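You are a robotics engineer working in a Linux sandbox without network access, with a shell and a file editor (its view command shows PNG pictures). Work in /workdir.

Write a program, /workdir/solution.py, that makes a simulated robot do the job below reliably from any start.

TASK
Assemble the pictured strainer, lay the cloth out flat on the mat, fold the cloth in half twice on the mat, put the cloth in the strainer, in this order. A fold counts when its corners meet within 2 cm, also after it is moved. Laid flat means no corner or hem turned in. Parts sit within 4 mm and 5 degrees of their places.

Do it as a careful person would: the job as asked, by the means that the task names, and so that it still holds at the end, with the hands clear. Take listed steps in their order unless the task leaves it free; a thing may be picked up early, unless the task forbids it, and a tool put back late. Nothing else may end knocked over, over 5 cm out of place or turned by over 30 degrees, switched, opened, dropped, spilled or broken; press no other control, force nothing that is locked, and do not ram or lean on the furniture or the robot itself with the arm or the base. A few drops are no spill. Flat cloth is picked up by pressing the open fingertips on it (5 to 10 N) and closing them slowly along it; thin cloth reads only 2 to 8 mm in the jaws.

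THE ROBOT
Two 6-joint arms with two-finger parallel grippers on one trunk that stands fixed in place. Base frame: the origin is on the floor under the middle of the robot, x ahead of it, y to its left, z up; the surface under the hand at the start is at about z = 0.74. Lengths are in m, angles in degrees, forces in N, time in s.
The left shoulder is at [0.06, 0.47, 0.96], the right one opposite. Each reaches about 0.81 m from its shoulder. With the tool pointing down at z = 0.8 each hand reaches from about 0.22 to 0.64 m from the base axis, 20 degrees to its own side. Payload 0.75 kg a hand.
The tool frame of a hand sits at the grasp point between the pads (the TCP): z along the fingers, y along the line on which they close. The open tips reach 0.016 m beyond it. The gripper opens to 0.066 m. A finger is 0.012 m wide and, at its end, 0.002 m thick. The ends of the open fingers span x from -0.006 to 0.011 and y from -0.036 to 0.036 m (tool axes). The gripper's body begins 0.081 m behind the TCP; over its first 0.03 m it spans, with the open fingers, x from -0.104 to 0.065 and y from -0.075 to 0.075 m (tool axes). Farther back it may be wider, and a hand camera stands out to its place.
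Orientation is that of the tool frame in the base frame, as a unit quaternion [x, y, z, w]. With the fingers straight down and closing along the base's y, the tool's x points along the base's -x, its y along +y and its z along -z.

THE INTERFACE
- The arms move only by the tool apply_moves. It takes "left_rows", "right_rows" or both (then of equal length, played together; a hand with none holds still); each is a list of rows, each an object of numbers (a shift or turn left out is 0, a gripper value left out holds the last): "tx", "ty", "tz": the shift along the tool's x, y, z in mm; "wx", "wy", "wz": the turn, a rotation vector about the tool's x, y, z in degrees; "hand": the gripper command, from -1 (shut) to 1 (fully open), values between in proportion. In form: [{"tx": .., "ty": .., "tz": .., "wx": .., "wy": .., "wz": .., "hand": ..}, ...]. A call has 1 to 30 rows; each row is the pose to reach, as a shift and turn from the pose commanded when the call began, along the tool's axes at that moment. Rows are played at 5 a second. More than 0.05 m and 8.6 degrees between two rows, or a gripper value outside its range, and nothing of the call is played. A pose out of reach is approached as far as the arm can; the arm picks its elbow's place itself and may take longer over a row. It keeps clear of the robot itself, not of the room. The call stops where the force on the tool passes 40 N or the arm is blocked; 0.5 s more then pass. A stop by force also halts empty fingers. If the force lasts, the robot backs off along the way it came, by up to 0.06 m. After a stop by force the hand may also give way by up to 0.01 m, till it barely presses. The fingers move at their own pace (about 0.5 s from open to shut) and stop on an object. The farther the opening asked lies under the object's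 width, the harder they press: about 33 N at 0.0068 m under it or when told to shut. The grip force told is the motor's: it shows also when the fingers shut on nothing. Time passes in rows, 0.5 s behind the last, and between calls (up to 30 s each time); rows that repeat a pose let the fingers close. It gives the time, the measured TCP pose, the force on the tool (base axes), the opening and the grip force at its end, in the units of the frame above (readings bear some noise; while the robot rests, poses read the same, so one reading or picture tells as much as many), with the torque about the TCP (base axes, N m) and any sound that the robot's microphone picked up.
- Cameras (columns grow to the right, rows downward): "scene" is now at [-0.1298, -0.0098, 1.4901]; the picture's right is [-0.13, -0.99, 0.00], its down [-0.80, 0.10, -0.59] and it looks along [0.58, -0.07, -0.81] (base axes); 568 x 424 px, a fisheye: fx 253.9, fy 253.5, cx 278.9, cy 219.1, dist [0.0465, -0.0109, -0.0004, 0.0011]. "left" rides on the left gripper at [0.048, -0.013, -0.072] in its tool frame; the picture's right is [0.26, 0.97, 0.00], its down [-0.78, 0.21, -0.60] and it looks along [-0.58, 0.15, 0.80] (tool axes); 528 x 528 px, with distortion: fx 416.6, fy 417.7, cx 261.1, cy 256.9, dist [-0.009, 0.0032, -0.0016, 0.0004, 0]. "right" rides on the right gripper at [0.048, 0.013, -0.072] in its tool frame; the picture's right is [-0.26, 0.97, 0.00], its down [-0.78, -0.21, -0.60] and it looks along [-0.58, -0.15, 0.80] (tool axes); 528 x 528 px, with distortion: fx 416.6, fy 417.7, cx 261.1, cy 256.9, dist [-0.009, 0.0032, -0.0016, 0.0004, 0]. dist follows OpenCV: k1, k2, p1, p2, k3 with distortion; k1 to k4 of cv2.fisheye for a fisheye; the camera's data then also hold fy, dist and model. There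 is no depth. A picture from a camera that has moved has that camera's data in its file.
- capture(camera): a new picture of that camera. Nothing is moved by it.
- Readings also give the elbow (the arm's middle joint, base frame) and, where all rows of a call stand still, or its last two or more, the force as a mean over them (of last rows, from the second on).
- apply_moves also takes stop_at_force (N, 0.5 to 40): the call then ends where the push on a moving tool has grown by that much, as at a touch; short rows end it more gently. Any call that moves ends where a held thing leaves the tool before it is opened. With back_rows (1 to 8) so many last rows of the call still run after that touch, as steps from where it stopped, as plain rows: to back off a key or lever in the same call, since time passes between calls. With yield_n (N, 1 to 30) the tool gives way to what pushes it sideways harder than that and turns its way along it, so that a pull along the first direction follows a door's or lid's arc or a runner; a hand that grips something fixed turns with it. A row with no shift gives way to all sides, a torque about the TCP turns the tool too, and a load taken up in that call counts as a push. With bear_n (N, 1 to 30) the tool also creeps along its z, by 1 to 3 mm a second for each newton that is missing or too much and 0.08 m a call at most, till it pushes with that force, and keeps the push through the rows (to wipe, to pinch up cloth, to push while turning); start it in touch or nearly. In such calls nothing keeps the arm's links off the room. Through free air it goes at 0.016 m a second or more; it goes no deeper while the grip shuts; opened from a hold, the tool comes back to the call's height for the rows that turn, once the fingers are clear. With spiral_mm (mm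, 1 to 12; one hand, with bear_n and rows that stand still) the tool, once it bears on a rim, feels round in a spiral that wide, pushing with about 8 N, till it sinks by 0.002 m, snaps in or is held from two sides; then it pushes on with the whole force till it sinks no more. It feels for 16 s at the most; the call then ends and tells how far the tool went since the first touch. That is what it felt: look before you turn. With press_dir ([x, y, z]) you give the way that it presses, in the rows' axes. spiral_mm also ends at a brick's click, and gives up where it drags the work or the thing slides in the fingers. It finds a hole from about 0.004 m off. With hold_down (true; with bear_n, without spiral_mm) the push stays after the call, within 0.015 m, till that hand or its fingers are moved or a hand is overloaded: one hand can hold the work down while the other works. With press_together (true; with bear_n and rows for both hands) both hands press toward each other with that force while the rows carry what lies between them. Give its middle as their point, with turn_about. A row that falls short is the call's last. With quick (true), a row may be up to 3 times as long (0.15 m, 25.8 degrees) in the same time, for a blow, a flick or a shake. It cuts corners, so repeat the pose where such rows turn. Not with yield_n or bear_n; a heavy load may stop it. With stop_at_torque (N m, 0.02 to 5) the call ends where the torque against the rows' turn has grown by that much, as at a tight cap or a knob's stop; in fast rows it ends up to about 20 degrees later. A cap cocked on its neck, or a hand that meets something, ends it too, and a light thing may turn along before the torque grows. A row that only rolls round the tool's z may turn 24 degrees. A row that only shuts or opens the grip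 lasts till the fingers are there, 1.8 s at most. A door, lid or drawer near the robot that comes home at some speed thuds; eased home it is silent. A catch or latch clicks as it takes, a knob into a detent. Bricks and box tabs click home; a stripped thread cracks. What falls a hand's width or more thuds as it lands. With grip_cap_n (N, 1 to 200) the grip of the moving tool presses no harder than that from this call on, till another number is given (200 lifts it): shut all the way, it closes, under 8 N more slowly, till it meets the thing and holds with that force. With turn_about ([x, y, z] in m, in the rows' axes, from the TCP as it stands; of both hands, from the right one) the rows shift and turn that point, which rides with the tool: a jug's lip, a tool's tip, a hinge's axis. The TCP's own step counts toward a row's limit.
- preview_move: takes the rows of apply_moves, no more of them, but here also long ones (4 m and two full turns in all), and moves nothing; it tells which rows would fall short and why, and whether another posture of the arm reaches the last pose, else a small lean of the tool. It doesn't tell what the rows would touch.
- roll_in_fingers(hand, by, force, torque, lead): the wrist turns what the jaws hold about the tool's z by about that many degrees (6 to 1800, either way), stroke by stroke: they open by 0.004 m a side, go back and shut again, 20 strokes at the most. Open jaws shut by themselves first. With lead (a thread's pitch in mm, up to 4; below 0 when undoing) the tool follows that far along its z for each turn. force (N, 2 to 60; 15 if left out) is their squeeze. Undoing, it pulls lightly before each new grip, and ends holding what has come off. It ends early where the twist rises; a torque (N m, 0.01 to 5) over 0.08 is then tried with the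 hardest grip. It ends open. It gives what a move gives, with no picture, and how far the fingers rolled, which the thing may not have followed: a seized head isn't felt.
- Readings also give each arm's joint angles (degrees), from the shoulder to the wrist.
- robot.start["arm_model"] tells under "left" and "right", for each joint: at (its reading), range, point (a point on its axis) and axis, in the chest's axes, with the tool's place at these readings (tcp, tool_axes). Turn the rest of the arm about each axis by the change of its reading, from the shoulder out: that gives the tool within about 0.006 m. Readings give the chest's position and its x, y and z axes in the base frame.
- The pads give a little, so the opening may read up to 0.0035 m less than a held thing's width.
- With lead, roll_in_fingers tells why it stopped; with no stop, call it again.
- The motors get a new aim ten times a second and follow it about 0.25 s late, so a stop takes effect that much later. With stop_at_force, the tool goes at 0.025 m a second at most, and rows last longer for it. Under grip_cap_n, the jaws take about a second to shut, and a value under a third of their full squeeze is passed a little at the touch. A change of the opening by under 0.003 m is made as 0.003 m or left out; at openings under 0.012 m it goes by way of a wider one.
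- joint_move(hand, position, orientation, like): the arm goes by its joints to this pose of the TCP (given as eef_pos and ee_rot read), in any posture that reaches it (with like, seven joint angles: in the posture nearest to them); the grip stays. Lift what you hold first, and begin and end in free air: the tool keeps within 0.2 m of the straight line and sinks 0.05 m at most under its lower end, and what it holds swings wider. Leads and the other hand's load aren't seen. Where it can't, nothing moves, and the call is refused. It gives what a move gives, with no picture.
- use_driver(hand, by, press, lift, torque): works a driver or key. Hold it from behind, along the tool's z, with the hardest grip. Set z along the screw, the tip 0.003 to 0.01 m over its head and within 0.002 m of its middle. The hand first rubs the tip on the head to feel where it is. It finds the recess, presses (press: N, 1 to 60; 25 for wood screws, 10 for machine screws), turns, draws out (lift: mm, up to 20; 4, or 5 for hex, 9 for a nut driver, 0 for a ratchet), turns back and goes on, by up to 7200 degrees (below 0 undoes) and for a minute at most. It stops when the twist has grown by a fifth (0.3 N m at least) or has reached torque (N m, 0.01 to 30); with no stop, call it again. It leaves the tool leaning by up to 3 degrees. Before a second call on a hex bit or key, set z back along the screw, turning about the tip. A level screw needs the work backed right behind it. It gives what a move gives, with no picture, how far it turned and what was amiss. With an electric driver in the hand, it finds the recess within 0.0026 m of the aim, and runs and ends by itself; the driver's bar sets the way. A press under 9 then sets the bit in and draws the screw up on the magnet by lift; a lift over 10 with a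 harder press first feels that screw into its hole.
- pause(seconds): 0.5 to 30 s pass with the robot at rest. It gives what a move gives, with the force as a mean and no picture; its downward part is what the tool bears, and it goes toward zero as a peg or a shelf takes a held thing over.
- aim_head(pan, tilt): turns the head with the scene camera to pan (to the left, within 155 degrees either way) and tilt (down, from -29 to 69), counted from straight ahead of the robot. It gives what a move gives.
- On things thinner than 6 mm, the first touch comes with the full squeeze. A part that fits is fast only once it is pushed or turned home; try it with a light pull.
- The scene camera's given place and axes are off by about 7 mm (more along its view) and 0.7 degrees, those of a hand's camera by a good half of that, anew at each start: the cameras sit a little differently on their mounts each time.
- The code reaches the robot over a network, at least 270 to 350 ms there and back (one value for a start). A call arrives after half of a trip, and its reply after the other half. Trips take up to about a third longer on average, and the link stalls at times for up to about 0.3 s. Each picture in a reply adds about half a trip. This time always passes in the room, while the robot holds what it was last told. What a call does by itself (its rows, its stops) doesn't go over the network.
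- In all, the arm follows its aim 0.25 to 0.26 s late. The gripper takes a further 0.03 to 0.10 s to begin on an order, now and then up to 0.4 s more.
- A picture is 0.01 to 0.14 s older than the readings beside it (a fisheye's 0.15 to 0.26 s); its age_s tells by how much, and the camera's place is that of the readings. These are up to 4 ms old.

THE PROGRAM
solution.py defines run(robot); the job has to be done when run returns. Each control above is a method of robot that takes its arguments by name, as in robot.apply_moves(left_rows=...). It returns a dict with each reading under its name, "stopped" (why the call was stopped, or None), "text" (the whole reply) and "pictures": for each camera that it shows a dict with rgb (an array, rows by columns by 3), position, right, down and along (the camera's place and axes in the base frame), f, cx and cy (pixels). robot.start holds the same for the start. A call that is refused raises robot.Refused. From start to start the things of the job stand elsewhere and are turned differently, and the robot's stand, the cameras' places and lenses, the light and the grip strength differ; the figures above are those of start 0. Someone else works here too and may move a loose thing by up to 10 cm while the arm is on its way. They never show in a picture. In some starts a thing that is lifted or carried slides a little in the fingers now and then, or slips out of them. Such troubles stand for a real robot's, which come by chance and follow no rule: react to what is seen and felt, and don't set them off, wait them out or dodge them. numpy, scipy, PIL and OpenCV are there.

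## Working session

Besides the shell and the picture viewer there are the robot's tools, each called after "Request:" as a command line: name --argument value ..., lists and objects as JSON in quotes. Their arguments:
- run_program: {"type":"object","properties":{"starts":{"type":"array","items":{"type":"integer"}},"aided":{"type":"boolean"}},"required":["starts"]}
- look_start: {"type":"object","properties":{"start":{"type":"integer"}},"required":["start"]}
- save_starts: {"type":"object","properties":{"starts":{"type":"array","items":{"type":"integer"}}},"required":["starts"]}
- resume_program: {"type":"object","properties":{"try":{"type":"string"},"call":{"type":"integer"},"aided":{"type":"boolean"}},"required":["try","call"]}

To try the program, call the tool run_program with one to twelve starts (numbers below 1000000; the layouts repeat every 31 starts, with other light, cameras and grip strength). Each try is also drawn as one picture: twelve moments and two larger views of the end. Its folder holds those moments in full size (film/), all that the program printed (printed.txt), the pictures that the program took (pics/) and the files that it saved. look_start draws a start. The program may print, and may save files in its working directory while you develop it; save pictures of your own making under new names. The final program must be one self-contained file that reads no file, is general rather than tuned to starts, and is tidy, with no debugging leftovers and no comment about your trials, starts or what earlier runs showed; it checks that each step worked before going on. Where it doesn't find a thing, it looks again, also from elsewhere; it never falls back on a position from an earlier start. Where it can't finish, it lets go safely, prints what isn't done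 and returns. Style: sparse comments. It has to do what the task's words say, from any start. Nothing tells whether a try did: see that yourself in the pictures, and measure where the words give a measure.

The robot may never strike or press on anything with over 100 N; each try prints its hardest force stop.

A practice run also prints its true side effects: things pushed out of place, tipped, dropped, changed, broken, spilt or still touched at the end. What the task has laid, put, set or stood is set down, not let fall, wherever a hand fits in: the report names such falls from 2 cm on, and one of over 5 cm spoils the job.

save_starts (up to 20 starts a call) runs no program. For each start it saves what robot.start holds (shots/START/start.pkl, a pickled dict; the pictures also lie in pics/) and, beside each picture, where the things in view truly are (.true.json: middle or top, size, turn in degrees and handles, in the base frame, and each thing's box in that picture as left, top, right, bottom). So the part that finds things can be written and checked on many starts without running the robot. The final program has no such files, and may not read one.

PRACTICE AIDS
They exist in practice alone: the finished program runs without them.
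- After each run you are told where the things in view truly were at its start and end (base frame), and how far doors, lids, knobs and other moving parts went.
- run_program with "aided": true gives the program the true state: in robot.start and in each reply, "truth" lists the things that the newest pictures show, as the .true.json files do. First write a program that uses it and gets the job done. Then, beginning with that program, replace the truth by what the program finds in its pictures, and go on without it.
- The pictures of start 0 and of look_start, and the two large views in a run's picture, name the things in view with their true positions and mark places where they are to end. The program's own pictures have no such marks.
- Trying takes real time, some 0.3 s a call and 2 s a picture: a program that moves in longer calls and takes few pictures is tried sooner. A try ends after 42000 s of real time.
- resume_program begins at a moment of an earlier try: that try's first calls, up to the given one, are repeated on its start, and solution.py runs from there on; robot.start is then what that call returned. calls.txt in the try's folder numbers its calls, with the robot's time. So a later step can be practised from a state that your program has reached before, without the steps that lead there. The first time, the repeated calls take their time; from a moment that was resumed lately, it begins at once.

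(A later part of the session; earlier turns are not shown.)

```bash
cd /workdir && cat src/20_arm.py
```

```text
# ---------------------------------------------------------------- arms

JOINTS = [0, 1, 3, 4, 5, 6]
FULL_OPEN = 0.066
TIP = 0.016
# The soft joints: spring rates, sag per N m of gravity torque and half the friction band.
STIFFNESS = np.array([43.0, 265.0, 227.0, 10.4, 37.0, 10.4])
SAG = np.radians([0.0, 0.19, 0.22, 1.6, 0.6, 0.0])
BAND = np.radians([0.22, 0.58, 0.35, 0.08, 0.05, 0.2])
# Spread of the unknown errors: the arm's base pose, the joints' zeros and the camera's mount.
ERROR_SPREAD = np.r_[[0.005] * 3, [0.01] * 3, [0.015] * 3, [0.05] * 3, [0.003] * 3, [0.005] * 3]
SAFE_HEIGHT = 0.87
FOREARM_RADIUS = 0.03
HAND = Shape([[(-8, -22, -30), (8, 22, 0)], [(-18, -46, -81), (18, 46, -30)], [(-35, -76, -102), (35, 76, -76)],
              [(-122, -25, -150), (0, 25, -100)], [(30, -27, -100), (65, 27, -66)], [(-35, -35, -230), (35, 35, -100)]],
             None, spacing=15)
HAND_CORNERS = np.array([corner for box in HAND.boxes for corner in itertools.product(*box.T)])


def tips(T):
    return apply(T, [0, 0, TIP])


def hand_gap(A, B):
    return min(HAND.distance(A, apply(B, HAND.points)), HAND.distance(B, apply(A, HAND.points)))


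def arm_gap(joints):
    """The least distance between the two arms' hands and forearms at these joint angles."""
    hands = [arm.tool(q) for arm, q in joints.items()]
    forearms = [np.linspace(*arm.chain(q)[1][[2, 4]], 20) for arm, q in joints.items()]
    return min(hand_gap(*hands), *(HAND.distance(T, line) - FOREARM_RADIUS for T, line in zip(hands, forearms[::-1])))


class Arm:
    """Kinematics, calibration and command state of one arm. Joint angles are as the motors read them."""

    def __init__(self, name, start):
        model = start['arm_model'][name]
        chest = np.array(start['chest position'])
        self.name = name
        self.side = 1 if name == 'left' else -1
        self.home = np.radians(model['at'])[JOINTS]
        self.limits = np.radians(model['range'])[JOINTS]
        self.points = np.array(model['point'])[JOINTS] + chest
        self.axes = unit(np.array(model['axis'])[JOINTS])
        self.tcp = pose(np.array(model['tcp']) + chest, orthonormal(np.array(model['tool_axes']).T))
        self.shoulder = self.points[1]
        camera = View(start['pictures'][name], 1)
        self.given_mount, self.lens = inverse(self.tcp) @ camera.given, (camera.f, camera.c)
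        self.set_errors(np.zeros(18))
        self.q = self.goal = self.aim = self.home.copy()
        self.lost = True
        self.way = np.zeros(6)
        self.bias = np.zeros(6)
        self.width = start[name + '_width']
        self.balance = np.ones(3)
        self.fingers = None

    def set_errors(self, errors):
        self.base = nudged(pose(self.shoulder), errors[:6]) @ pose(-self.shoulder)
        self.zeros = errors[6:12]
        self.mount = nudged(self.given_mount, errors[12:])

    def chain(self, q):
        R, t = np.eye(3), np.zeros(3)
        points, axes = np.empty((6, 3)), np.empty((6, 3))
        for i in range(6):
            points[i], axes[i] = R @ self.points[i] + t, R @ self.axes[i]
            Q = turn(axes[i] * (q[i] - self.home[i]))
            R, t = Q @ R, Q @ (t - points[i]) + points[i]
        return pose(t, R) @ self.tcp, points, axes

    def jacobian(self, q):
        T, points, axes = self.chain(q)
        return T, np.r_[np.cross(axes, T[:3, 3] - points).T, axes.T]

    def solve(self, target, q):
        """Joint angles that put the nominal chain at the target, or None."""
        for _ in range(30):
            T, J = self.jacobian(q)
            error = difference(target, T)
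            if np.abs(error).max() < 2e-5:
                return q
            step = np.linalg.solve(J.T @ J + 1e-6 * np.eye(6), J.T @ error)
            q = q + step * min(1, 0.6 / np.abs(step).max())
        return None

    def tool(self, q=None):
        """Where the tool truly is."""
        return self.base @ self.chain((self.q if q is None else q) + self.zeros)[0]

    def reach(self, T, near=None, margin=3.0):
        """Joint angles for a true tool pose, elbow up and clear of the trunk, limits and singularities, or None."""
        target = inverse(self.base) @ T
        wrist = apply(target, [0, 0, -norm(self.points[4] - self.tcp[:3, 3])])
        if (np.abs(wrist) < [0.18, 0.25, 1.09]).all() or (np.abs(apply(target, HAND_CORNERS)) < [0.162, 0.19, 0.97]).all(1).any():
            return None
        wrist = wrist - self.shoulder
        if norm(wrist) > norm(self.points[2] - self.shoulder) + norm(self.points[4] - self.points[2]):
            return None
        if near is None:
            q = np.radians([heading(wrist) * self.axes[0, 2], 20, 95, 0, 50, 0])
            seed, _, axes = self.chain(q)
            q[5] = difference(target, seed)[3:] @ axes[5]
        else:
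            q = near + self.zeros
        q = self.solve(target, q)
        if q is None:
            return None
        q = wrap(q, 2 * np.pi) - self.zeros
        low = np.maximum(self.limits[:, 0], np.radians([-180, -180, 22, -110, 8, -180]))
        high = np.minimum(self.limits[:, 1], np.radians([180, 180, 165, 110, 180, 180]))
        return q if np.all((q > low + np.radians(margin)) & (q < high - np.radians(margin))) else None

    def command(self, q, force):
        """The joint command that brings the arm to q against gravity and friction, and pushes with force."""
        T, points, axes = self.chain(q)
        masses = [((points[1] + points[2]) / 2, 0.8, 1), ((points[2] + points[4]) / 2, 0.7, 2),
                  (points[4] + 0.09 * T[:3, 2], 0.6, 5)]
        gravity = sum((np.cross(p - points, -9.8 * m * UP) * axes).sum(1) * (np.arange(6) <= last)
                      for p, m, last in masses)
        torque = np.cross(axes, T[:3, 3] - points) @ force
        return q - SAG * gravity + BAND * self.way + self.bias + torque / STIFFNESS

    def read(self, reply):
        q = np.radians(reply[self.name + '_joint angles'])[JOINTS]
        T, J = self.jacobian(q)
        error = np.array(reply[self.name + '_eef_pos']) - T[:3, 3]
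        self.q = q + J[:3].T @ np.linalg.solve(J[:3] @ J[:3].T + 0.01 * np.eye(3), error)
        self.width = reply[self.name + '_width']
        self.grip_force = reply[self.name + '_grasp_force']

    def bearing(self, p):
        return heading(np.asarray(p)[:2] - self.shoulder[:2])

    def drawn_in(self, T, distance):
        return shifted(T, -toward(self.bearing(T[:3, 3])) * distance)

    def leaned_out(self, R, p, degrees):
        return turn(np.cross(toward(self.bearing(p)), UP) * np.radians(degrees)) @ R

    def viewpoint(self, target, R, distance, pixel_row=-0.2):
        """The tool pose from which the hand camera sees the target, a little off the fingers' side of the picture."""
        ray = R @ self.mount[:3, :3] @ unit([0, pixel_row, 1])
        return pose(target - ray * distance - R @ self.mount[:3, 3], R)


class Rig:
    """The robot: both arms, in true poses, and the cameras."""

    def __init__(self, robot):
        self.robot = robot
        self.left, self.right = self.arms = Arm('left', robot.start), Arm('right', robot.start)
        self.scene_error = np.zeros(6)
        self.scene_balance = np.ones(3)
        self.stopped = None
        self.holding = []

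    def other(self, arm):
        return self.right if arm is self.left else self.left

    def take(self, reply):
        for arm in self.arms:
            arm.read(reply)
        self.stopped = reply['stopped'] or next((line for line in reply['text'].splitlines() if 'out of reach' in line), None)

    def look(self, arm=None):
        """A picture of the arm's hand camera, or of the scene camera."""
        name = arm.name if arm else 'scene'
        picture = self.robot.capture(camera=name)['pictures'][name]
        if arm is None:
            view = View(picture, self.scene_balance)
            view.T = nudged(view.given, self.scene_error)
        else:
            view = View(picture, arm.balance, arm.fingers)
            q = arm.solve(view.given @ inverse(arm.given_mount), arm.q)
            view.q = arm.q = arm.q if q is None else q
            view.T = arm.tool() @ arm.mount
        view.arm = arm
        dbg_view(view)  # DBG
        return view

    def rise(self, arm, height, width=None):
        """Straight up, drawing in toward the shoulder if the arm would not reach."""
        T = arm.tool(arm.goal)
        for inward in np.arange(0, 0.2, 0.01):
            goal = arm.drawn_in(shifted(T, UP * height), inward)
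            if arm.reach(goal, arm.goal) is not None:
                return self.move(arm, goal, step=0.025, width=width)

    def look_at(self, arm, target, yaw, lean, distance, pixel_row=-0.1):
        """A picture of the target from the reachable pose nearest to the wanted one."""
        for extra in (0, 4, 8, 12, 16, 20, 24, 28, 32, 36, 40, 45, 50, -8, -16, -24):
            R = arm.leaned_out(tool_down(yaw, lean), target, extra)
            T = arm.viewpoint(target, R, distance + 0.002 * max(extra, 0), pixel_row)
            if T[2, 3] > SAFE_HEIGHT and arm.reach(T, margin=4) is not None and self.way({arm: T}):
                self.go({arm: T})
                return [self.look(arm)]
        return []

    def rest(self, seconds):
        self.take(self.robot.pause(seconds=seconds))

    def sync(self, arm, q):
        """Go to q by a joint move, after which the commanded pose is known."""
        arm.way, arm.bias = np.sign(q - arm.q), np.zeros(6)
        aim = arm.command(q, np.zeros(3))
        T = arm.chain(aim)[0]
        with contextlib.suppress(self.robot.Refused):
            self.take(self.robot.joint_move(hand=arm.name, position=T[:3, 3].tolist(),
                                            orientation=Rotation.from_matrix(T[:3, :3]).as_quat().tolist(),
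                                            like=np.insert(np.degrees(aim), 2, 0.0).tolist()))
            arm.goal, arm.aim, arm.lost = q, aim, False

    def play(self, paths, widths=None, forces=None, **options):
        """Follow joint paths of equal length. Widths and forces may be given per arm, as one value or one per row."""
        count = len(next(iter(paths.values())))
        aims, grips = {}, {}
        for arm, path in paths.items():
            push = np.broadcast_to((forces or {}).get(arm, np.zeros(3)), (count, 3))
            aims[arm] = [arm.aim]
            for before, q, force in zip([arm.goal] + list(path), path, push):
                arm.way = np.where(np.abs(q - before) > np.radians(0.03), np.sign(q - before), arm.way)
                aims[arm].append(arm.command(q, force))
            if (widths or {}).get(arm) is not None:
                grips[arm] = np.broadcast_to(widths[arm], count)
            arm.goal = path[-1]
        rows = []
        for i in range(count):
            steps = [difference(arm.chain(a[i + 1])[0], arm.chain(a[i])[0]) for arm, a in aims.items()]
            parts = int(max(max(norm(s[:3]) / 0.048, np.degrees(norm(s[3:])) / 8.3) for s in steps)) + 1
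            rows += [(i, {arm: a[i] + (a[i + 1] - a[i]) * k / parts for arm, a in aims.items()})
                     for k in range(1, parts + 1)]
        for first in range(0, len(rows), 30):
            batch = rows[first:first + 30]
            call = {arm.name + '_rows': [self.row(arm, row[arm], grips[arm][i] if arm in grips else None)
                                         for i, row in batch] for arm in paths}
            self.take(self.robot.apply_moves(**call, **options))
            for arm in paths:
                arm.aim = batch[-1][1][arm]
            dbg_play(self, paths, forces, first + 30 >= len(rows))  # DBG
            if self.stopped:
                for arm in paths:
                    arm.goal, arm.lost, arm.bias = arm.q, True, np.zeros(6)
                    arm.aim = arm.command(arm.q, np.zeros(3))
                return False
        return True

    @staticmethod
    def row(arm, aim, width):
        step = inverse(arm.chain(arm.aim)[0]) @ arm.chain(aim)[0]
        values = np.r_[step[:3, 3] * 1000, np.degrees(rotvec(step[:3, :3]))]
        row = dict(zip(('tx', 'ty', 'tz', 'wx', 'wy', 'wz'), values.tolist()))
        if width is not None:
            row['hand'] = float(np.clip(2 * width / FULL_OPEN - 1, -1, 1))
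        return row

    @staticmethod
    def lines(routes, step, begin=None):
        """Joint paths along straight lines through each arm's poses, all arms passing them together."""
        paths = {arm: [begin[arm] if begin else arm.goal] for arm in routes}
        for leg in zip(*routes.values()):
            starts = [arm.tool(paths[arm][-1]) for arm in routes]
            moves = [difference(T, S) for T, S in zip(leg, starts)]
            count = int(max(max(norm(m[:3]) / step, np.degrees(norm(m[3:])) / 7) for m in moves)) + 1
            for arm, S, m in zip(routes, starts, moves):
                for k in range(1, count + 1):
                    T = nudged(S, m * k / count)
                    ways = (arm.reach(arm.drawn_in(T, inward), paths[arm][-1], margin=0) for inward in np.arange(0, 0.08, 0.003))
                    q = next((q for q in ways if q is not None), None)
                    if q is None or np.abs(q - paths[arm][-1]).max() > 1:
                        raise Failed(f'the {arm.name} arm does not reach its way')
                    paths[arm].append(q)
        return {arm: path[1:] for arm, path in paths.items()}

    def follow(self, routes, step=0.035, **options):
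        for arm, route in routes.items():
            arm.bias = arm.bias * np.exp(-norm(route[-1][:3, 3] - arm.tool(arm.goal)[:3, 3]) / 0.1)
        return self.play(self.lines(routes, step), **options)

    def move(self, arm, *poses, step=0.035, width=None, force=np.zeros(3), **options):
        return self.follow({arm: poses}, step, widths={arm: width}, forces={arm: force}, **options)

    def travel(self, goals, widths=None):
        """Free moves by the joints, for hands that are above the things on the table."""
        paths = {}
        for arm, T in goals.items():
            q = arm.reach(T, margin=0)
            if q is None:
                raise Failed(f'the {arm.name} arm does not reach its goal')
            if arm.lost:
                self.sync(arm, arm.q)
            paths[arm], arm.bias = q, np.zeros(6)
        count = 1
        for arm, q in paths.items():
            marks = [arm.tool(arm.goal + (q - arm.goal) * t) for t in np.linspace(0, 1, 9)]
            moves = np.array([difference(b, a) for a, b in zip(marks, marks[1:])])
            count = max(count, int(8 * max(norm(moves[:, :3]).max() / 0.044, np.degrees(norm(moves[:, 3:]).max()) / 7.8)) + 1)
        return self.play({arm: np.linspace(arm.goal, q, count + 1)[1:] for arm, q in paths.items()},
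                         widths if isinstance(widths, dict) else dict.fromkeys(paths, widths))

    def way(self, goals):
        """Stages of free moves to the goals in which the arms keep apart, or None."""
        def apart(stages):
            joints = [{arm: arm.goal for arm in self.arms}]
            for stage in stages:
                joints.append(joints[-1] | {arm: arm.reach(T, margin=0) for arm, T in stage.items()})
            return all(q is not None for qs in joints for q in qs.values()) and all(
                arm_gap({arm: a[arm] + (b[arm] - a[arm]) * t for arm in a}) > least
                for a, b in zip(joints, joints[1:]) for t in np.linspace(0.1, 1, 12))

        least = min(0.008, arm_gap({arm: arm.goal for arm in self.arms}))
        free = [arm for arm in self.arms if arm not in self.holding]
        back = {arm: shifted(arm.tool(arm.goal), [0, 0.09 * arm.side, 0.01]) for arm in free}
        short = {arm: shifted(T, [0, 0.09 * arm.side, 0.01]) for arm, T in goals.items()}
        parked = {arm: self.parked(arm) for arm in free}
        ways = [[goals], [short, goals], [back, goals], [back, short, goals], [parked, goals], [back, parked, goals],
                [parked, short, goals]]
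        return next(filter(apart, ways), None)

    def go(self, goals, widths=FULL_OPEN):
        """Free moves at a safe height; a free arm makes room."""
        for _ in range(3):
            for arm in self.arms:
                if arm not in self.holding and tips(arm.tool())[2] < SAFE_HEIGHT - 0.025:
                    self.rise(arm, SAFE_HEIGHT - tips(arm.tool(arm.goal))[2])
            way = self.way(goals)
            dbg('NO WAY') if not way else None  # DBG
            if way and all(self.travel(stage, widths) for stage in way):
                return
            for arm in set(self.arms) - set(self.holding):
                with contextlib.suppress(Failed):
                    self.move(arm, shifted(arm.tool(arm.goal), [0, 0.05 * arm.side, 0]))
        raise Failed('the hands are in each other\'s way')

    def settle(self, arms, tolerance=0.001, turn_tolerance=0.5, tries=4):
        """Correct what sag and friction have left between the arms and their goals."""
        for _ in range(tries):
            off = [arm for arm in arms if not self.arrived(arm, tolerance, turn_tolerance)]
            if not off:
                return True
            for arm in off:
                error = arm.goal - arm.q
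                error[np.abs(error) < np.radians([0.05, 0.05, 0.05, 0.12, 0.08, 0.25])] = 0
                arm.way = np.where(error * arm.way > 0, arm.way, np.where(error == 0, arm.way, np.sign(error) * 0.9))
                arm.bias = arm.bias + 0.7 * np.clip(error, -0.04, 0.04)
            self.play({arm: [arm.goal] for arm in off})
        return all(self.arrived(arm, tolerance, turn_tolerance) for arm in arms)

    @staticmethod
    def arrived(arm, tolerance, turn_tolerance):
        error = difference(arm.tool(arm.goal), arm.tool())
        return norm(error[:3]) < tolerance and np.degrees(norm(error[3:])) < turn_tolerance

    def grip(self, arms, width, force=np.zeros(3), **options):
        return self.play({arm: [arm.goal] for arm in arms}, {arm: width for arm in arms},
                         {arm: force for arm in arms}, **options)

    @staticmethod
    def parked(arm):
        return pose([0.34, 0.56 * arm.side, 0.98], tool_down(0))

    def park(self, *arms):
        away = [arm for arm in arms or self.arms if norm(difference(arm.tool(), self.parked(arm))) > 0.05 or arm.width < 0.06]
        if away:
            self.go({arm: self.parked(arm) for arm in away})
```

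Request:
run_program --starts '[0,1,2,3,4,5,6,7,8,9]' --aided true

```text
start 0: the program ran to its end; ended at 372 s after 165 calls; force stops 0; side effects: none; picture: runs/021_start0/film.png
truly, at the start (base frame, m): bearer rail middle [0.568, -0.399, 0.757], turned -91.0 degrees; bearer rail middle [0.756, -0.447, 0.757], turned -93.0 degrees; bearer rail middle [0.659, -0.173, 0.757], turned -86.0 degrees; strainer middle [0.387, 0.274, 0.758], turned -86.0 degrees; cloth middle [0.605, 0.208, 0.757], its own corners [[0.647, 0.301, 0.741], [0.632, 0.202, 0.741], [0.604, 0.084, 0.748], [0.618, 0.283, 0.747]], 27% lying open; mat top [0.453, -0.05, 0.744], turned 90.0 degrees; strain sieve top [0.387, 0.274, 0.751], turned -86.0 degrees; stoneware dish middle [0.398, -0.375, 0.765], turned -90.0 degrees
truly, at the end (base frame, m): bearer rail middle [0.568, -0.399, 0.757], turned -91.0 degrees; bearer rail middle [0.756, -0.447, 0.757], turned -93.0 degrees; bearer rail middle [0.659, -0.173, 0.757], turned -86.0 degrees; strainer middle [0.361, 0.54, 0.758], turned -87.0 degrees; cloth middle [0.374, 0.005, 0.748], its own corners [[0.466, -0.036, 0.745], [0.227, 0.075, 0.743], [0.258, -0.116, 0.755], [0.523, -0.091, 0.748]], 66% lying open; mat top [0.453, -0.05, 0.744], turned 90.0 degrees; strain sieve top [0.361, 0.54, 0.751], turned -87.0 degrees

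start 1: the program ran to its end; ended at 344 s after 145 calls; force stops 0; side effects: none; picture: runs/021_start1/film.png
truly, at the start (base frame, m): bearer rail middle [0.558, -0.252, 0.757], turned -96.0 degrees; bearer rail middle [0.716, -0.315, 0.757], turned -87.0 degrees; bearer rail middle [0.633, -0.25, 0.757], turned -81.0 degrees; strainer middle [0.381, 0.395, 0.758], turned -84.0 degrees; cloth middle [0.584, 0.402, 0.755], its own corners [[0.677, 0.468, 0.742], [0.644, 0.372, 0.741], [0.53, 0.336, 0.741], [0.572, 0.469, 0.774]], 31% lying open; mat top [0.453, 0.1, 0.744], turned 90.0 degrees; strain sieve top [0.381, 0.395, 0.751], turned -84.0 degrees
truly, at the end (base frame, m): bearer rail middle [0.558, -0.252, 0.757], turned -96.0 degrees; bearer rail middle [0.716, -0.315, 0.757], turned -87.0 degrees; bearer rail middle [0.633, -0.25, 0.757], turned -81.0 degrees; strainer middle [0.354, 0.606, 0.758], turned -84.0 degrees; cloth middle [0.346, 0.059, 0.748], its own corners [[0.376, -0.044, 0.753], [0.39, -0.101, 0.751], [0.475, 0.154, 0.747], [0.324, 0.204, 0.772]], 60% lying open; mat top [0.453, 0.1, 0.744], turned 90.0 degrees; strain sieve top [0.354, 0.606, 0.751], turned -84.0 degrees; stoneware dish middle [0.295, -0.231, 0.765], turned -90.0 degrees

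start 2: the program ran to its end; ended at 363 s after 159 calls; force stops 0; side effects: none; picture: runs/021_start2/film.png
truly, at the start (base frame, m): bearer rail middle [0.565, -0.299, 0.757], turned -91.0 degrees; bearer rail middle [0.603, -0.27, 0.757], turned -90.0 degrees; bearer rail middle [0.685, -0.237, 0.757], turned -92.0 degrees; strainer middle [0.386, 0.444, 0.758], turned -179.0 degrees; cloth middle [0.571, 0.336, 0.757], its own corners [[0.643, 0.421, 0.741], [0.642, 0.331, 0.744], [0.532, 0.228, 0.742], [0.58, 0.382, 0.762]], 27% lying open; mat top [0.453, 0.05, 0.744], turned 90.0 degrees; strain sieve top [0.386, 0.444, 0.751], turned -179.0 degrees; stoneware dish middle [0.398, -0.275, 0.765], turned -90.0 degrees; leaflet middle [0.794, 0.161, 0.873], turned -94.0 degrees
truly, at the end (base frame, m): bearer rail middle [0.565, -0.299, 0.757], turned -91.0 degrees; bearer rail middle [0.603, -0.27, 0.757], turned -90.0 degrees; bearer rail middle [0.685, -0.237, 0.757], turned -92.0 degrees; strainer middle [0.366, 0.541, 0.758], turned -179.0 degrees; cloth middle [0.442, 0.029, 0.746], its own corners [[0.533, 0.169, 0.745], [0.539, -0.093, 0.745], [0.315, -0.105, 0.758], [0.323, 0.161, 0.759]], 90% lying open; mat top [0.453, 0.05, 0.744], turned 90.0 degrees; strain sieve top [0.366, 0.541, 0.751], turned -179.0 degrees; stoneware dish middle [0.398, -0.275, 0.765], turned -90.0 degrees

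start 3: the program ran to its end; ended at 382 s after 156 calls; force stops 0; side effects: none; picture: runs/021_start3/film.png
truly, at the start (base frame, m): bearer rail middle [0.552, -0.363, 0.757], turned -89.0 degrees; bearer rail middle [0.601, -0.381, 0.757], turned -90.0 degrees; bearer rail middle [0.692, -0.368, 0.757], turned -91.0 degrees; strainer middle [0.378, 0.307, 0.758], turned 7.0 degrees; cloth middle [0.599, 0.244, 0.757], its own corners [[0.668, 0.329, 0.741], [0.64, 0.242, 0.741], [0.576, 0.154, 0.741], [0.602, 0.232, 0.781]], 29% lying open; mat top [0.453, -0.05, 0.744], turned 90.0 degrees; strain sieve top [0.378, 0.307, 0.751], turned 7.0 degrees
truly, at the end (base frame, m): bearer rail middle [0.552, -0.363, 0.757], turned -89.0 degrees; bearer rail middle [0.601, -0.381, 0.757], turned -90.0 degrees; bearer rail middle [0.692, -0.368, 0.757], turned -91.0 degrees; strainer middle [0.358, 0.54, 0.758], turned 6.0 degrees; cloth middle [0.405, -0.017, 0.747], its own corners [[0.485, 0.112, 0.745], [0.532, -0.129, 0.745], [0.308, -0.157, 0.745], [0.263, 0.103, 0.741]], 93% lying open; mat top [0.453, -0.05, 0.744], turned 90.0 degrees; strain sieve top [0.358, 0.54, 0.751], turned 6.0 degrees; stoneware dish middle [0.398, -0.375, 0.765], turned -90.0 degrees

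start 4: the program ran to its end; ended at 438 s after 188 calls; force stops 0; side effects: none; picture: runs/021_start4/film.png
truly, at the start (base frame, m): bearer rail middle [0.549, -0.298, 0.757], turned -89.0 degrees; bearer rail middle [0.6, -0.284, 0.757], turned -87.0 degrees; bearer rail middle [0.706, -0.346, 0.757], turned -76.0 degrees; strainer middle [0.381, 0.453, 0.758], turned 7.0 degrees; cloth middle [0.604, 0.359, 0.758], its own corners [[0.682, 0.435, 0.741], [0.678, 0.334, 0.741], [0.567, 0.3, 0.741], [0.618, 0.408, 0.765]], 28% lying open; mat top [0.453, 0.05, 0.744], turned 90.0 degrees; strain sieve top [0.381, 0.453, 0.751], turned 7.0 degrees; stoneware dish middle [0.398, -0.275, 0.765], turned -90.0 degrees; leaflet middle [0.728, 0.028, 0.873], turned -90.0 degrees
truly, at the end (base frame, m): bearer rail middle [0.549, -0.298, 0.757], turned -89.0 degrees; bearer rail middle [0.6, -0.284, 0.757], turned -87.0 degrees; bearer rail middle [0.706, -0.346, 0.757], turned -76.0 degrees; strainer middle [0.367, 0.548, 0.758], turned 7.0 degrees; cloth middle [0.385, -0.026, 0.756], its own corners [[0.45, 0.016, 0.764], [0.417, 0.007, 0.747], [0.45, 0.063, 0.745], [0.449, 0.031, 0.751]], 21% lying open; mat top [0.453, 0.05, 0.744], turned 90.0 degrees; strain sieve top [0.367, 0.548, 0.751], turned 7.0 degrees; stoneware dish middle [0.398, -0.275, 0.765], turned -90.0 degrees

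start 5: the program ran to its end; ended at 365 s after 159 calls; force stops 0; side effects: none; picture: runs/021_start5/film.png
truly, at the start (base frame, m): bearer rail middle [0.554, -0.361, 0.757], turned -89.0 degrees; bearer rail middle [0.635, -0.387, 0.757], turned -93.0 degrees; bearer rail middle [0.71, -0.41, 0.757], turned 96.0 degrees; strainer middle [0.372, 0.295, 0.758], turned -94.0 degrees; cloth middle [0.617, 0.239, 0.763], its own corners [[0.661, 0.328, 0.741], [0.643, 0.229, 0.741], [0.601, 0.123, 0.746], [0.646, 0.312, 0.765]], 22% lying open; mat top [0.453, -0.05, 0.744], turned 90.0 degrees; strain sieve top [0.372, 0.295, 0.751], turned -94.0 degrees; stoneware dish middle [0.398, -0.375, 0.765], turned -90.0 degrees
truly, at the end (base frame, m): bearer rail middle [0.554, -0.361, 0.757], turned -89.0 degrees; bearer rail middle [0.635, -0.387, 0.757], turned -93.0 degrees; bearer rail middle [0.71, -0.41, 0.757], turned 96.0 degrees; strainer middle [0.358, 0.546, 0.758], turned -94.0 degrees; cloth middle [0.38, -0.019, 0.757], its own corners [[0.449, -0.003, 0.747], [0.441, 0.013, 0.745], [0.423, 0.035, 0.77], [0.444, -0.012, 0.748]], 23% lying open; mat top [0.453, -0.05, 0.744], turned 90.0 degrees; strain sieve top [0.358, 0.546, 0.751], turned -94.0 degrees; stoneware dish middle [0.398, -0.375, 0.765], turned -90.0 degrees

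start 6: the program ran to its end; ended at 427 s after 189 calls; force stops 0; side effects: none; picture: runs/021_start6/film.png
truly, at the start (base frame, m): bearer rail middle [0.553, -0.373, 0.757], turned -87.0 degrees; bearer rail middle [0.603, -0.385, 0.757], turned -89.0 degrees; bearer rail middle [0.682, -0.332, 0.757], turned -92.0 degrees; strainer middle [0.375, 0.323, 0.758], turned 84.0 degrees; cloth middle [0.613, 0.262, 0.758], its own corners [[0.685, 0.328, 0.741], [0.648, 0.24, 0.741], [0.573, 0.196, 0.749], [0.603, 0.341, 0.757]], 23% lying open; mat top [0.453, -0.05, 0.744], turned 90.0 degrees; strain sieve top [0.375, 0.323, 0.751], turned 84.0 degrees; stoneware dish middle [0.398, -0.375, 0.765], turned -90.0 degrees
truly, at the end (base frame, m): bearer rail middle [0.553, -0.373, 0.757], turned -87.0 degrees; bearer rail middle [0.603, -0.385, 0.757], turned -89.0 degrees; bearer rail middle [0.682, -0.332, 0.757], turned -92.0 degrees; strainer middle [0.37, 0.536, 0.758], turned 83.0 degrees; cloth middle [0.411, -0.031, 0.755], its own corners [[0.444, 0.034, 0.766], [0.46, 0.014, 0.765], [0.432, -0.015, 0.745], [0.417, 0.006, 0.745]], 21% lying open; mat top [0.453, -0.05, 0.744], turned 90.0 degrees; strain sieve top [0.37, 0.536, 0.751], turned 83.0 degrees; stoneware dish middle [0.398, -0.375, 0.765], turned -90.0 degrees

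start 7: the program ran to its end; ended at 342 s after 158 calls; force stops 0; side effects: none; picture: runs/021_start7/film.png
truly, at the start (base frame, m): bearer rail middle [0.557, -0.435, 0.757], turned -92.0 degrees; bearer rail middle [0.603, -0.37, 0.757], turned -90.0 degrees; bearer rail middle [0.653, -0.29, 0.757], turned -98.0 degrees; strainer middle [0.385, 0.282, 0.758], turned -84.0 degrees; cloth middle [0.596, 0.262, 0.756], its own corners [[0.646, 0.353, 0.741], [0.627, 0.245, 0.741], [0.562, 0.154, 0.741], [0.618, 0.323, 0.742]], 25% lying open; mat top [0.453, -0.05, 0.744], turned 90.0 degrees; strain sieve top [0.385, 0.282, 0.751], turned -84.0 degrees; stoneware dish middle [0.398, -0.375, 0.765], turned -90.0 degrees
truly, at the end (base frame, m): bearer rail middle [0.557, -0.435, 0.757], turned -92.0 degrees; bearer rail middle [0.603, -0.37, 0.757], turned -90.0 degrees; bearer rail middle [0.653, -0.29, 0.757], turned -98.0 degrees; strainer middle [0.37, 0.544, 0.758], turned -84.0 degrees; cloth middle [0.372, -0.028, 0.76], its own corners [[0.415, 0.063, 0.745], [0.394, -0.032, 0.745], [0.338, 0.06, 0.745], [0.432, -0.025, 0.758]], 26% lying open; mat top [0.453, -0.05, 0.744], turned 90.0 degrees; strain sieve top [0.37, 0.544, 0.751], turned -84.0 degrees; stoneware dish middle [0.398, -0.375, 0.765], turned -90.0 degrees

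start 8: the program ran to its end; ended at 347 s after 152 calls; force stops 0; side effects: none; picture: runs/021_start8/film.png
truly, at the start (base frame, m): bearer rail middle [0.551, -0.399, 0.757], turned -88.0 degrees; bearer rail middle [0.601, -0.373, 0.757], turned -92.0 degrees; bearer rail middle [0.677, -0.373, 0.757], turned -80.0 degrees; strainer middle [0.381, 0.253, 0.758], turned -94.0 degrees; cloth middle [0.566, 0.271, 0.756], its own corners [[0.646, 0.341, 0.741], [0.645, 0.252, 0.747], [0.518, 0.185, 0.741], [0.494, 0.319, 0.783]], 31% lying open; mat top [0.453, -0.05, 0.744], turned 90.0 degrees; strain sieve top [0.381, 0.253, 0.751], turned -94.0 degrees; stoneware dish middle [0.398, -0.375, 0.765], turned -90.0 degrees
truly, at the end (base frame, m): bearer rail middle [0.551, -0.399, 0.757], turned -88.0 degrees; bearer rail middle [0.601, -0.373, 0.757], turned -92.0 degrees; bearer rail middle [0.677, -0.373, 0.757], turned -80.0 degrees; strainer middle [0.368, 0.537, 0.758], turned -95.0 degrees; cloth middle [0.407, -0.039, 0.747], its own corners [[0.556, 0.082, 0.746], [0.516, -0.188, 0.745], [0.263, -0.15, 0.741], [0.294, 0.105, 0.763]], 93% lying open; mat top [0.453, -0.05, 0.744], turned 90.0 degrees; strain sieve top [0.368, 0.537, 0.751], turned -95.0 degrees

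start 9: the program ran to its end; ended at 380 s after 181 calls; force stops 0; side effects: none; picture: runs/021_start9/film.png
truly, at the start (base frame, m): bearer rail middle [0.545, -0.376, 0.757], turned -92.0 degrees; bearer rail middle [0.601, -0.354, 0.757], turned -83.0 degrees; bearer rail middle [0.679, -0.311, 0.757], turned 91.0 degrees; strainer middle [0.392, 0.32, 0.758], turned -93.0 degrees; cloth middle [0.601, 0.298, 0.757], its own corners [[0.647, 0.389, 0.741], [0.63, 0.29, 0.741], [0.591, 0.186, 0.766], [0.613, 0.357, 0.742]], 27% lying open; mat top [0.453, 0.0, 0.744], turned 90.0 degrees; strain sieve top [0.392, 0.32, 0.751], turned -93.0 degrees
truly, at the end (base frame, m): bearer rail middle [0.545, -0.376, 0.757], turned -92.0 degrees; bearer rail middle [0.601, -0.354, 0.757], turned -83.0 degrees; bearer rail middle [0.679, -0.311, 0.757], turned 91.0 degrees; strainer middle [0.363, 0.537, 0.758], turned -94.0 degrees; cloth middle [0.39, 0.309, 0.756], its own corners [[0.467, 0.32, 0.749], [0.462, 0.341, 0.743], [0.476, 0.241, 0.758], [0.466, 0.302, 0.755]], 24% lying open; mat top [0.453, 0.0, 0.744], turned 90.0 degrees; strain sieve top [0.363, 0.537, 0.751], turned -94.0 degrees; stoneware dish middle [0.398, -0.325, 0.765], turned -90.0 degrees
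```

```bash
cd /workdir && cat sumr.py | head -60; grep -hE "VARIANT|STATE|FLAT|FOLD|MOVED|STEP|TROUBLE|FAILED|shape|HEM|STOPPED|stow" runs/021_start0/dbg.txt | cut -c1-260
```

```text
"""sumr.py RUN [starts]: one line per cloth step"""
import sys,glob,re
run=sys.argv[1]
ds=[f'runs/{run}_start{s}' for s in sys.argv[2:]] or sorted(glob.glob(f'runs/{run}_start*'),key=lambda d:int(d.split('start')[1]))
for d in ds:
    L=open(d+'/dbg.txt').read().split('\n'); line=''
    print('==',d)
    for l in L:
        m=re.match(r'\[(\d+) (\d+)s p(\d+)\] (.*)',l)
        if not m: continue
        n,t,p,x=m.groups(); w=x.split()
        if w[0]=='STATE':
            if line: print(line)
            line=f"{n}/p{p} open {w[2]}"
        elif w[0]=='CORNER': line+=f" C{w[1][0]} off{w[-2]}"
        elif w[0]=='HEM': line+=f" H{w[1]}R{w[2]}"
        elif w[0]=='hem': line+=' (%s %s %s)'%(w[1][:4],w[2][:3],re.search(r'\[(\d+, \d+)\]',x)[1])
        elif w[0]=='pinched': line+=' P'+'/'.join(str(round(float(v)*1000,1)) for v in re.findall(r"', ([\d.e-]+),",x))
        elif w[0]=='kite': line+=f" kite{w[2]}"
        elif w[0]=='tip': line+=' tip'+re.search(r'off (\d+) ([\d.]{3,4})',x)[0][3:]
        elif w[0]=='stretched': line+=f' str{w[1][:5]}>{w[2][:5]}'
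        elif w[0]=='STEP': line+=' '+w[2][0]
        elif w[0]=='STOPPED': line+=' STOP:'+('arm' if 'other arm' in x else 'slip' if 'left the tool' in x else x[8:60])
        elif w[0] in('TROUBLE','NO'): line+=' !'+x[8:40]
        elif w[0] in('FLAT','FOLD1','FOLD2','STOWED','MOVED'): print(line); line=f'{n}/p{p} '+x[:110]
    print(line)
[15 26s p1] VARIANT 0 0 {'hem': 0, 'hem_release': 2, 'drag': 0.04, 'opening': 0.04, 'release': 2, 'two': 0, 'two_opening': 0.06, 'two_press': 8, 'two_release': 2, 'bias': 0.008}
[21 35s p4] STATE open 0.27 top 0.786 [[653, 351, -3], [638, 252, -3], [610, 134, 4], [624, 333, 3]] sides [100 121 199  35]
[49 101s p5] STEP corner True [15.9, 15.9]
[56 108s p9] STATE open 0.46 top 0.768 [[306, -204, -3], [471, 8, 1], [351, 159, 7], [374, -65, 1]] sides [269 193 225 155]
[56 108s p9] HEM 0 2
[77 159s p9] STEP hem False [0.0, 0.0]
[83 168s p11] STATE open 0.48 top 0.768 [[303, -204, -3], [484, -18, 3], [399, 153, 5], [374, -72, 1]] sides [260 191 226 150]
[83 168s p11] HEM 1 2
[97 209s p11] STEP hem True [15.9, 15.6]
[101 213s p13] STATE open 0.61 top 0.774 [[318, -136, 15], [352, 127, 3], [519, 92, 1], [399, -155, 3]] sides [265 171 275  83]
[136 306s p15] STEP corner True [16.1, 15.9]
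[140 310s p17] STATE open 0.46 top 0.77 [[268, -108, 4], [358, 118, 16], [443, -8, 1], [292, -165, 1]] sides [244 153 219  62]
[140 310s p17] HEM 1 2
[157 360s p17] STEP hem True [15.9, 16.4]
[165 370s p21] STATE open 0.66 top 0.764 [[472, 14, 1], [233, 125, -1], [264, -66, 11], [529, -41, 4]] sides [264 194 266  79]
```

```bash
cd /workdir && python3 sumr.py 021 | cut -c1-220
```

```text
== runs/021_start0
21/p4 open 0.27 Cl off6 P1.8 kite0.43 tip 89 0.28 P2.1 str0.0>0.319 T
56/p9 open 0.46 H0R2 (5.46 11. 3, 4) P0.0/7.0 P0.0 P0.0 F
83/p11 open 0.48 H1R2 (6.12 12. 5, 4) P1.8/7.8 T
101/p13 open 0.61 Cl off43 P3.1 kite0.33 tip 47 0.21 kite0.4 tip 55 0.21 P2.1 str0.0>0.274 T
140/p17 open 0.46 H1R2 (6.66 4.4 34, 14) P7.5/2.1 str0.0>0.178 T
165/p21 open 0.66
== runs/021_start1
20/p4 open 0.31 Cl off3 P2.2 kite0.36 tip 37 0.25 kite0.47 tip 37 0.22 tip 92 0.26 P2.2 str0.0>0.294 T
61/p10 open 0.49 Cl off8 P2.6 kite0.28 tip 29 0.23 kite0.35 tip 79 0.25 kite0.39 tip 57 0.24 P1.9 str0.0>0.287 T
109/p17 open 0.49 Cl off10 P1.9 kite0.54 tip 10 0.23 P7.0 str0.0>0.251 T
145/p22 open 0.6
== runs/021_start2
22/p4 open 0.27 Cl off3 P2.2 kite0.37 tip 59 0.25 P1.8 str0.0>0.327 T
59/p9 open 0.52 H1R2 (6.57 4.3 4, 3) (6.87 8.5 3, 4) P2.2/1.8 T
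78/p11 open 0.89 H0R2 (4.20 5.4 35, 2) P5.8/0.0 P6.5 T
102/p13 open 0.87 H0R2 (4.07 10. 24, 18) (4.88 4.4 7, 0) (5.24 inf 0, 18) (5.24 15. 18, 0) P1.8/1.4 T
121/p15 open 0.96 H1R2 (4.89 5.5 9, 14) P2.2/2.2 T
140/p17 open 0.87 H1R2 (4.94 4.7 7, 1) (4.96 4.7 7, 1) (4.99 4.7 7, 1) P2.2/2.2 T
159/p19 open 0.9
== runs/021_start3
23/p4 open 0.29 Cl off54 P0.0 P0.0 F
42/p6 open 0.29 Cl off103 P0.0 P3.2 kite0.33 tip 30 0.18 P2.3 str0.0>0.241 T
79/p9 open 0.7 H0R2 (7.08 11. 66, 3) (7.56 13. 70, 3) P2.1/2.2 str0.0>0.269 T
101/p11 open 0.77 H0R2 (6.11 10. 94, 14) (6.19 4.2 2, 21) (6.28 15. 14, 21) (6.28 9.3 21, 14) P7.2/5.1 T
119/p13 open 0.84 H1R2 (4.78 4.4 4, 8) P1.6/1.9 T
138/p15 open 0.88 H1R2 (3.33 11. 4, 3) (5.57 16. 3, 26) (5.57 inf 26, 3) P1.9/2.5 T
156/p17 open 0.93
== runs/021_start4
20/p4 open 0.28 Cl off3 P2.2 kite0.44 tip 73 0.25 P2.5 str0.0>0.303 T
57/p9 open 0.48 Cl off0 P2.5 kite0.27 tip 22 0.20 kite0.34 tip 16 0.22 kite0.3 tip 5 0.21 P1.7 str0.0>0.232 T
101/p14 open 0.96 H0R2 (3.65 15. 1, 31) (3.65 inf 31, 1) (4.24 11. 2, 1) (5.21 16. 11, 2) (5.21 inf 2, 11) P2.4/2.2 T
119/p16 open 0.96
119/p16 FLAT open 0.96 top 0.758 [[547, 142, 6], [560, -129, 1], [298, -148, 2], [285, 120, 8]] sides [271 263 268 262 P2.0/2.2
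138/p21 FOLD1 open 0.53 gaps [([29, -18, -5], 1), ([-2, -22, 0], 2)] most 293 [[442, 122, 6], [466, -149, 2], [463, -1 P3.4
157/p25 FOLD2 open 0.25 gaps [([-5, -24, 18], 21), ([-4, 5, 8], 13)] most 30 [[461, -14, 21], [466, -9, 5], [467, 10,  P4.5 P4.6 P4.8
188/p29 MOVED open 0.21 gaps [([33, 56, -2], 1), ([-1, 15, -13], 7)] most 65 [[446, -34, 20], [413, -43, 3], [447, 13,
== runs/021_start5
25/p4 open 0.22 Cl off3 P6.7 kite0.39 tip 17 0.18 kite0.28 tip 17 0.24 P2.2 str0.0>0.258 T
61/p8 open 0.49 H1R2 (3.93 8.4 1, 3) P2.2/2.6 str0.0>0.227 T
84/p10 open 0.96
84/p10 FLAT open 0.96 top 0.76 [[530, 183, 14], [270, 140, 7], [320, -127, 16], [579, -86, 1]] sides [264 271 263 274 P2.6/2.2
104/p15 FOLD1 open 0.49 gaps [([-58, -5, -6], 1), ([-29, -3, 0], 1)] most 276 [[466, 159, 7], [408, 154, 1], [431, -11 P3.8
122/p19 FOLD2 open 0.25 gaps [([-9, 11, 29], 30), ([12, 27, 7], 8)] most 43 [[455, 95, 30], [443, 101, 8], [431, 74, 1 P5.1
140/p23 MOVED open 0.23 gaps [([-44, 58, 13], 16), ([-42, 8, -10], 10)] most 88 [[448, 86, 20], [430, 97, 16], [406, 9 P8.3
159/p27 MOVED open 0.23 gaps [([5, 9, -1], 3), ([18, -22, -25], 1)] most 55 [[453, 47, 3], [445, 63, 1], [427, 85, 26]
159/p27 open 0.23
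== runs/021_start6
22/p4 open 0.23 Cl off1 P4.8 kite0.35 tip 75 0.21 STOP:slip P5.9 F
50/p9 open 0.36 Cl off3 P1.5 kite0.41 tip 92 0.18 kite0.4 tip 68 0.26 kite0.49 tip 67 0.25 P0.0 P9.9 str0.0>0.258 T
98/p14 open 0.47 H1R2 (6.33 4.3 1, 9) P1.8/2.0 str0.0>0.248 T
120/p16 open 0.98
120/p16 FLAT open 0.98 top 0.753 [[308, 141, 1], [573, 155, 1], [586, -118, 4], [312, -127, 1]] sides [265 273 275 268 P2.4/2.1
140/p21 FOLD1 open 0.49 gaps [([0, -1, -5], 1), ([-4, 0, -1], 2)] most 274 [[501, 158, 2], [505, 158, 3], [502, -114,  P7.4/6.8
163/p26 FOLD2 open 0.24 gaps [([-2, 31, 11], 13), ([4, 53, 13], 14)] most 54 [[464, 86, 14], [471, 75, 13], [474, 44,  P4.6 P5.1
189/p30 MOVED open 0.21 gaps [([11, 49, 21], 22), ([43, 8, 20], 21)] most 54 [[450, 84, 22], [466, 64, 21], [439, 35, 
== runs/021_start7
22/p4 open 0.25 Cl off3 P2.0 kite0.52 tip 34 0.25 P2.2 str0.0>0.308 T
56/p9 open 0.49 H0R2 (6.94 3.7 2, 4) P1.8/8.9 str0.0>0.247 T
77/p11 open 0.98
77/p11 FLAT open 0.98 top 0.756 [[565, -144, 1], [294, -114, 2], [309, 154, 4], [579, 126, 1]] sides [273 268 271 270 P2.1/2.2
96/p16 FOLD1 open 0.52 gaps [([-1, 8, -2], 1), ([-5, 9, -3], 2)] most 279 [[466, -113, 5], [461, -104, 2], [462, 166, P8.0
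114/p20 FOLD2 open 0.25 gaps [([-53, 86, 0], 1), ([50, 91, -1], 3)] most 190 [[462, 74, 1], [407, -30, 4], [409, 160,  P3.7 P6.3
140/p24 MOVED open 0.26 gaps [([-38, 90, -3], 1), ([24, 85, 0], 1)] most 97 [[430, 110, 1], [406, 25, 1], [374, 108, 1 P6.9
158/p28 MOVED open 0.26 gaps [([-17, 88, -13], 1), ([-56, 92, 0], 1)] most 127 [[412, 113, 1], [391, 18, 1], [335, 110
158/p28 open 0.26
== runs/021_start8
21/p4 open 0.35 Cl off1 P1.9 kite0.52 tip 64 0.28 kite0.44 tip 77 0.25 P1.9 str0.0>0.301 T
61/p10 open 0.52 H0R2 (6.80 inf 3, 8) !no two corners of the cloth are  F
68/p14 open 0.52 Cl off4 P2.4 kite0.42 tip 90 0.23 kite0.41 tip 84 0.29 P2.2 str0.0>0.321 T
110/p20 open 0.49 Cl off1 P1.9 kite0.3 tip 16 0.19 kite0.32 tip 40 0.22 P1.9 str0.0>0.258 T
152/p26 open 0.93
== runs/021_start9
29/p6 open 0.27 Cl off3 P2.4 kite0.31 tip 17 0.19 P1.5 str0.0>0.210 STOP:left hand out of reach, approached as far as the arm T
67/p11 open 0.95
67/p11 FLAT open 0.95 top 0.76 [[296, 132, 3], [566, 137, 1], [561, -137, 1], [293, -121, 2]] sides [270 274 269 253] P2.1/2.1
87/p16 FOLD1 open 0.52 gaps [([-2, 2, -1], 2), ([-3, 2, -1], 1)] most 274 [[501, 134, 2], [503, 132, 3], [505, -140,  P9.0/3.6
110/p21 FOLD2 open 0.24 gaps [([8, 62, 0], 1), ([1, 67, 0], 1)] most 74 [[463, 40, 1], [469, 33, 1], [468, -34, 1], [4 P7.5
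128/p25 MOVED open 0.22 gaps [([9, 79, 0], 1), ([3, 69, -1], 2)] most 79 [[475, 24, 1], [479, 17, 2], [476, -52, 3], [ P7.2
146/p29 MOVED open 0.2 gaps [([5, -9, 0], 1), ([36, -51, 0], 1)] most 84 [[462, 39, 1], [467, 30, 1], [467, -45, 1], [
146/p29 open 0.2 Cl off50 P2.7 kite0.23 kite0.19 kite0.23 F
181/p37 open 0.24
```

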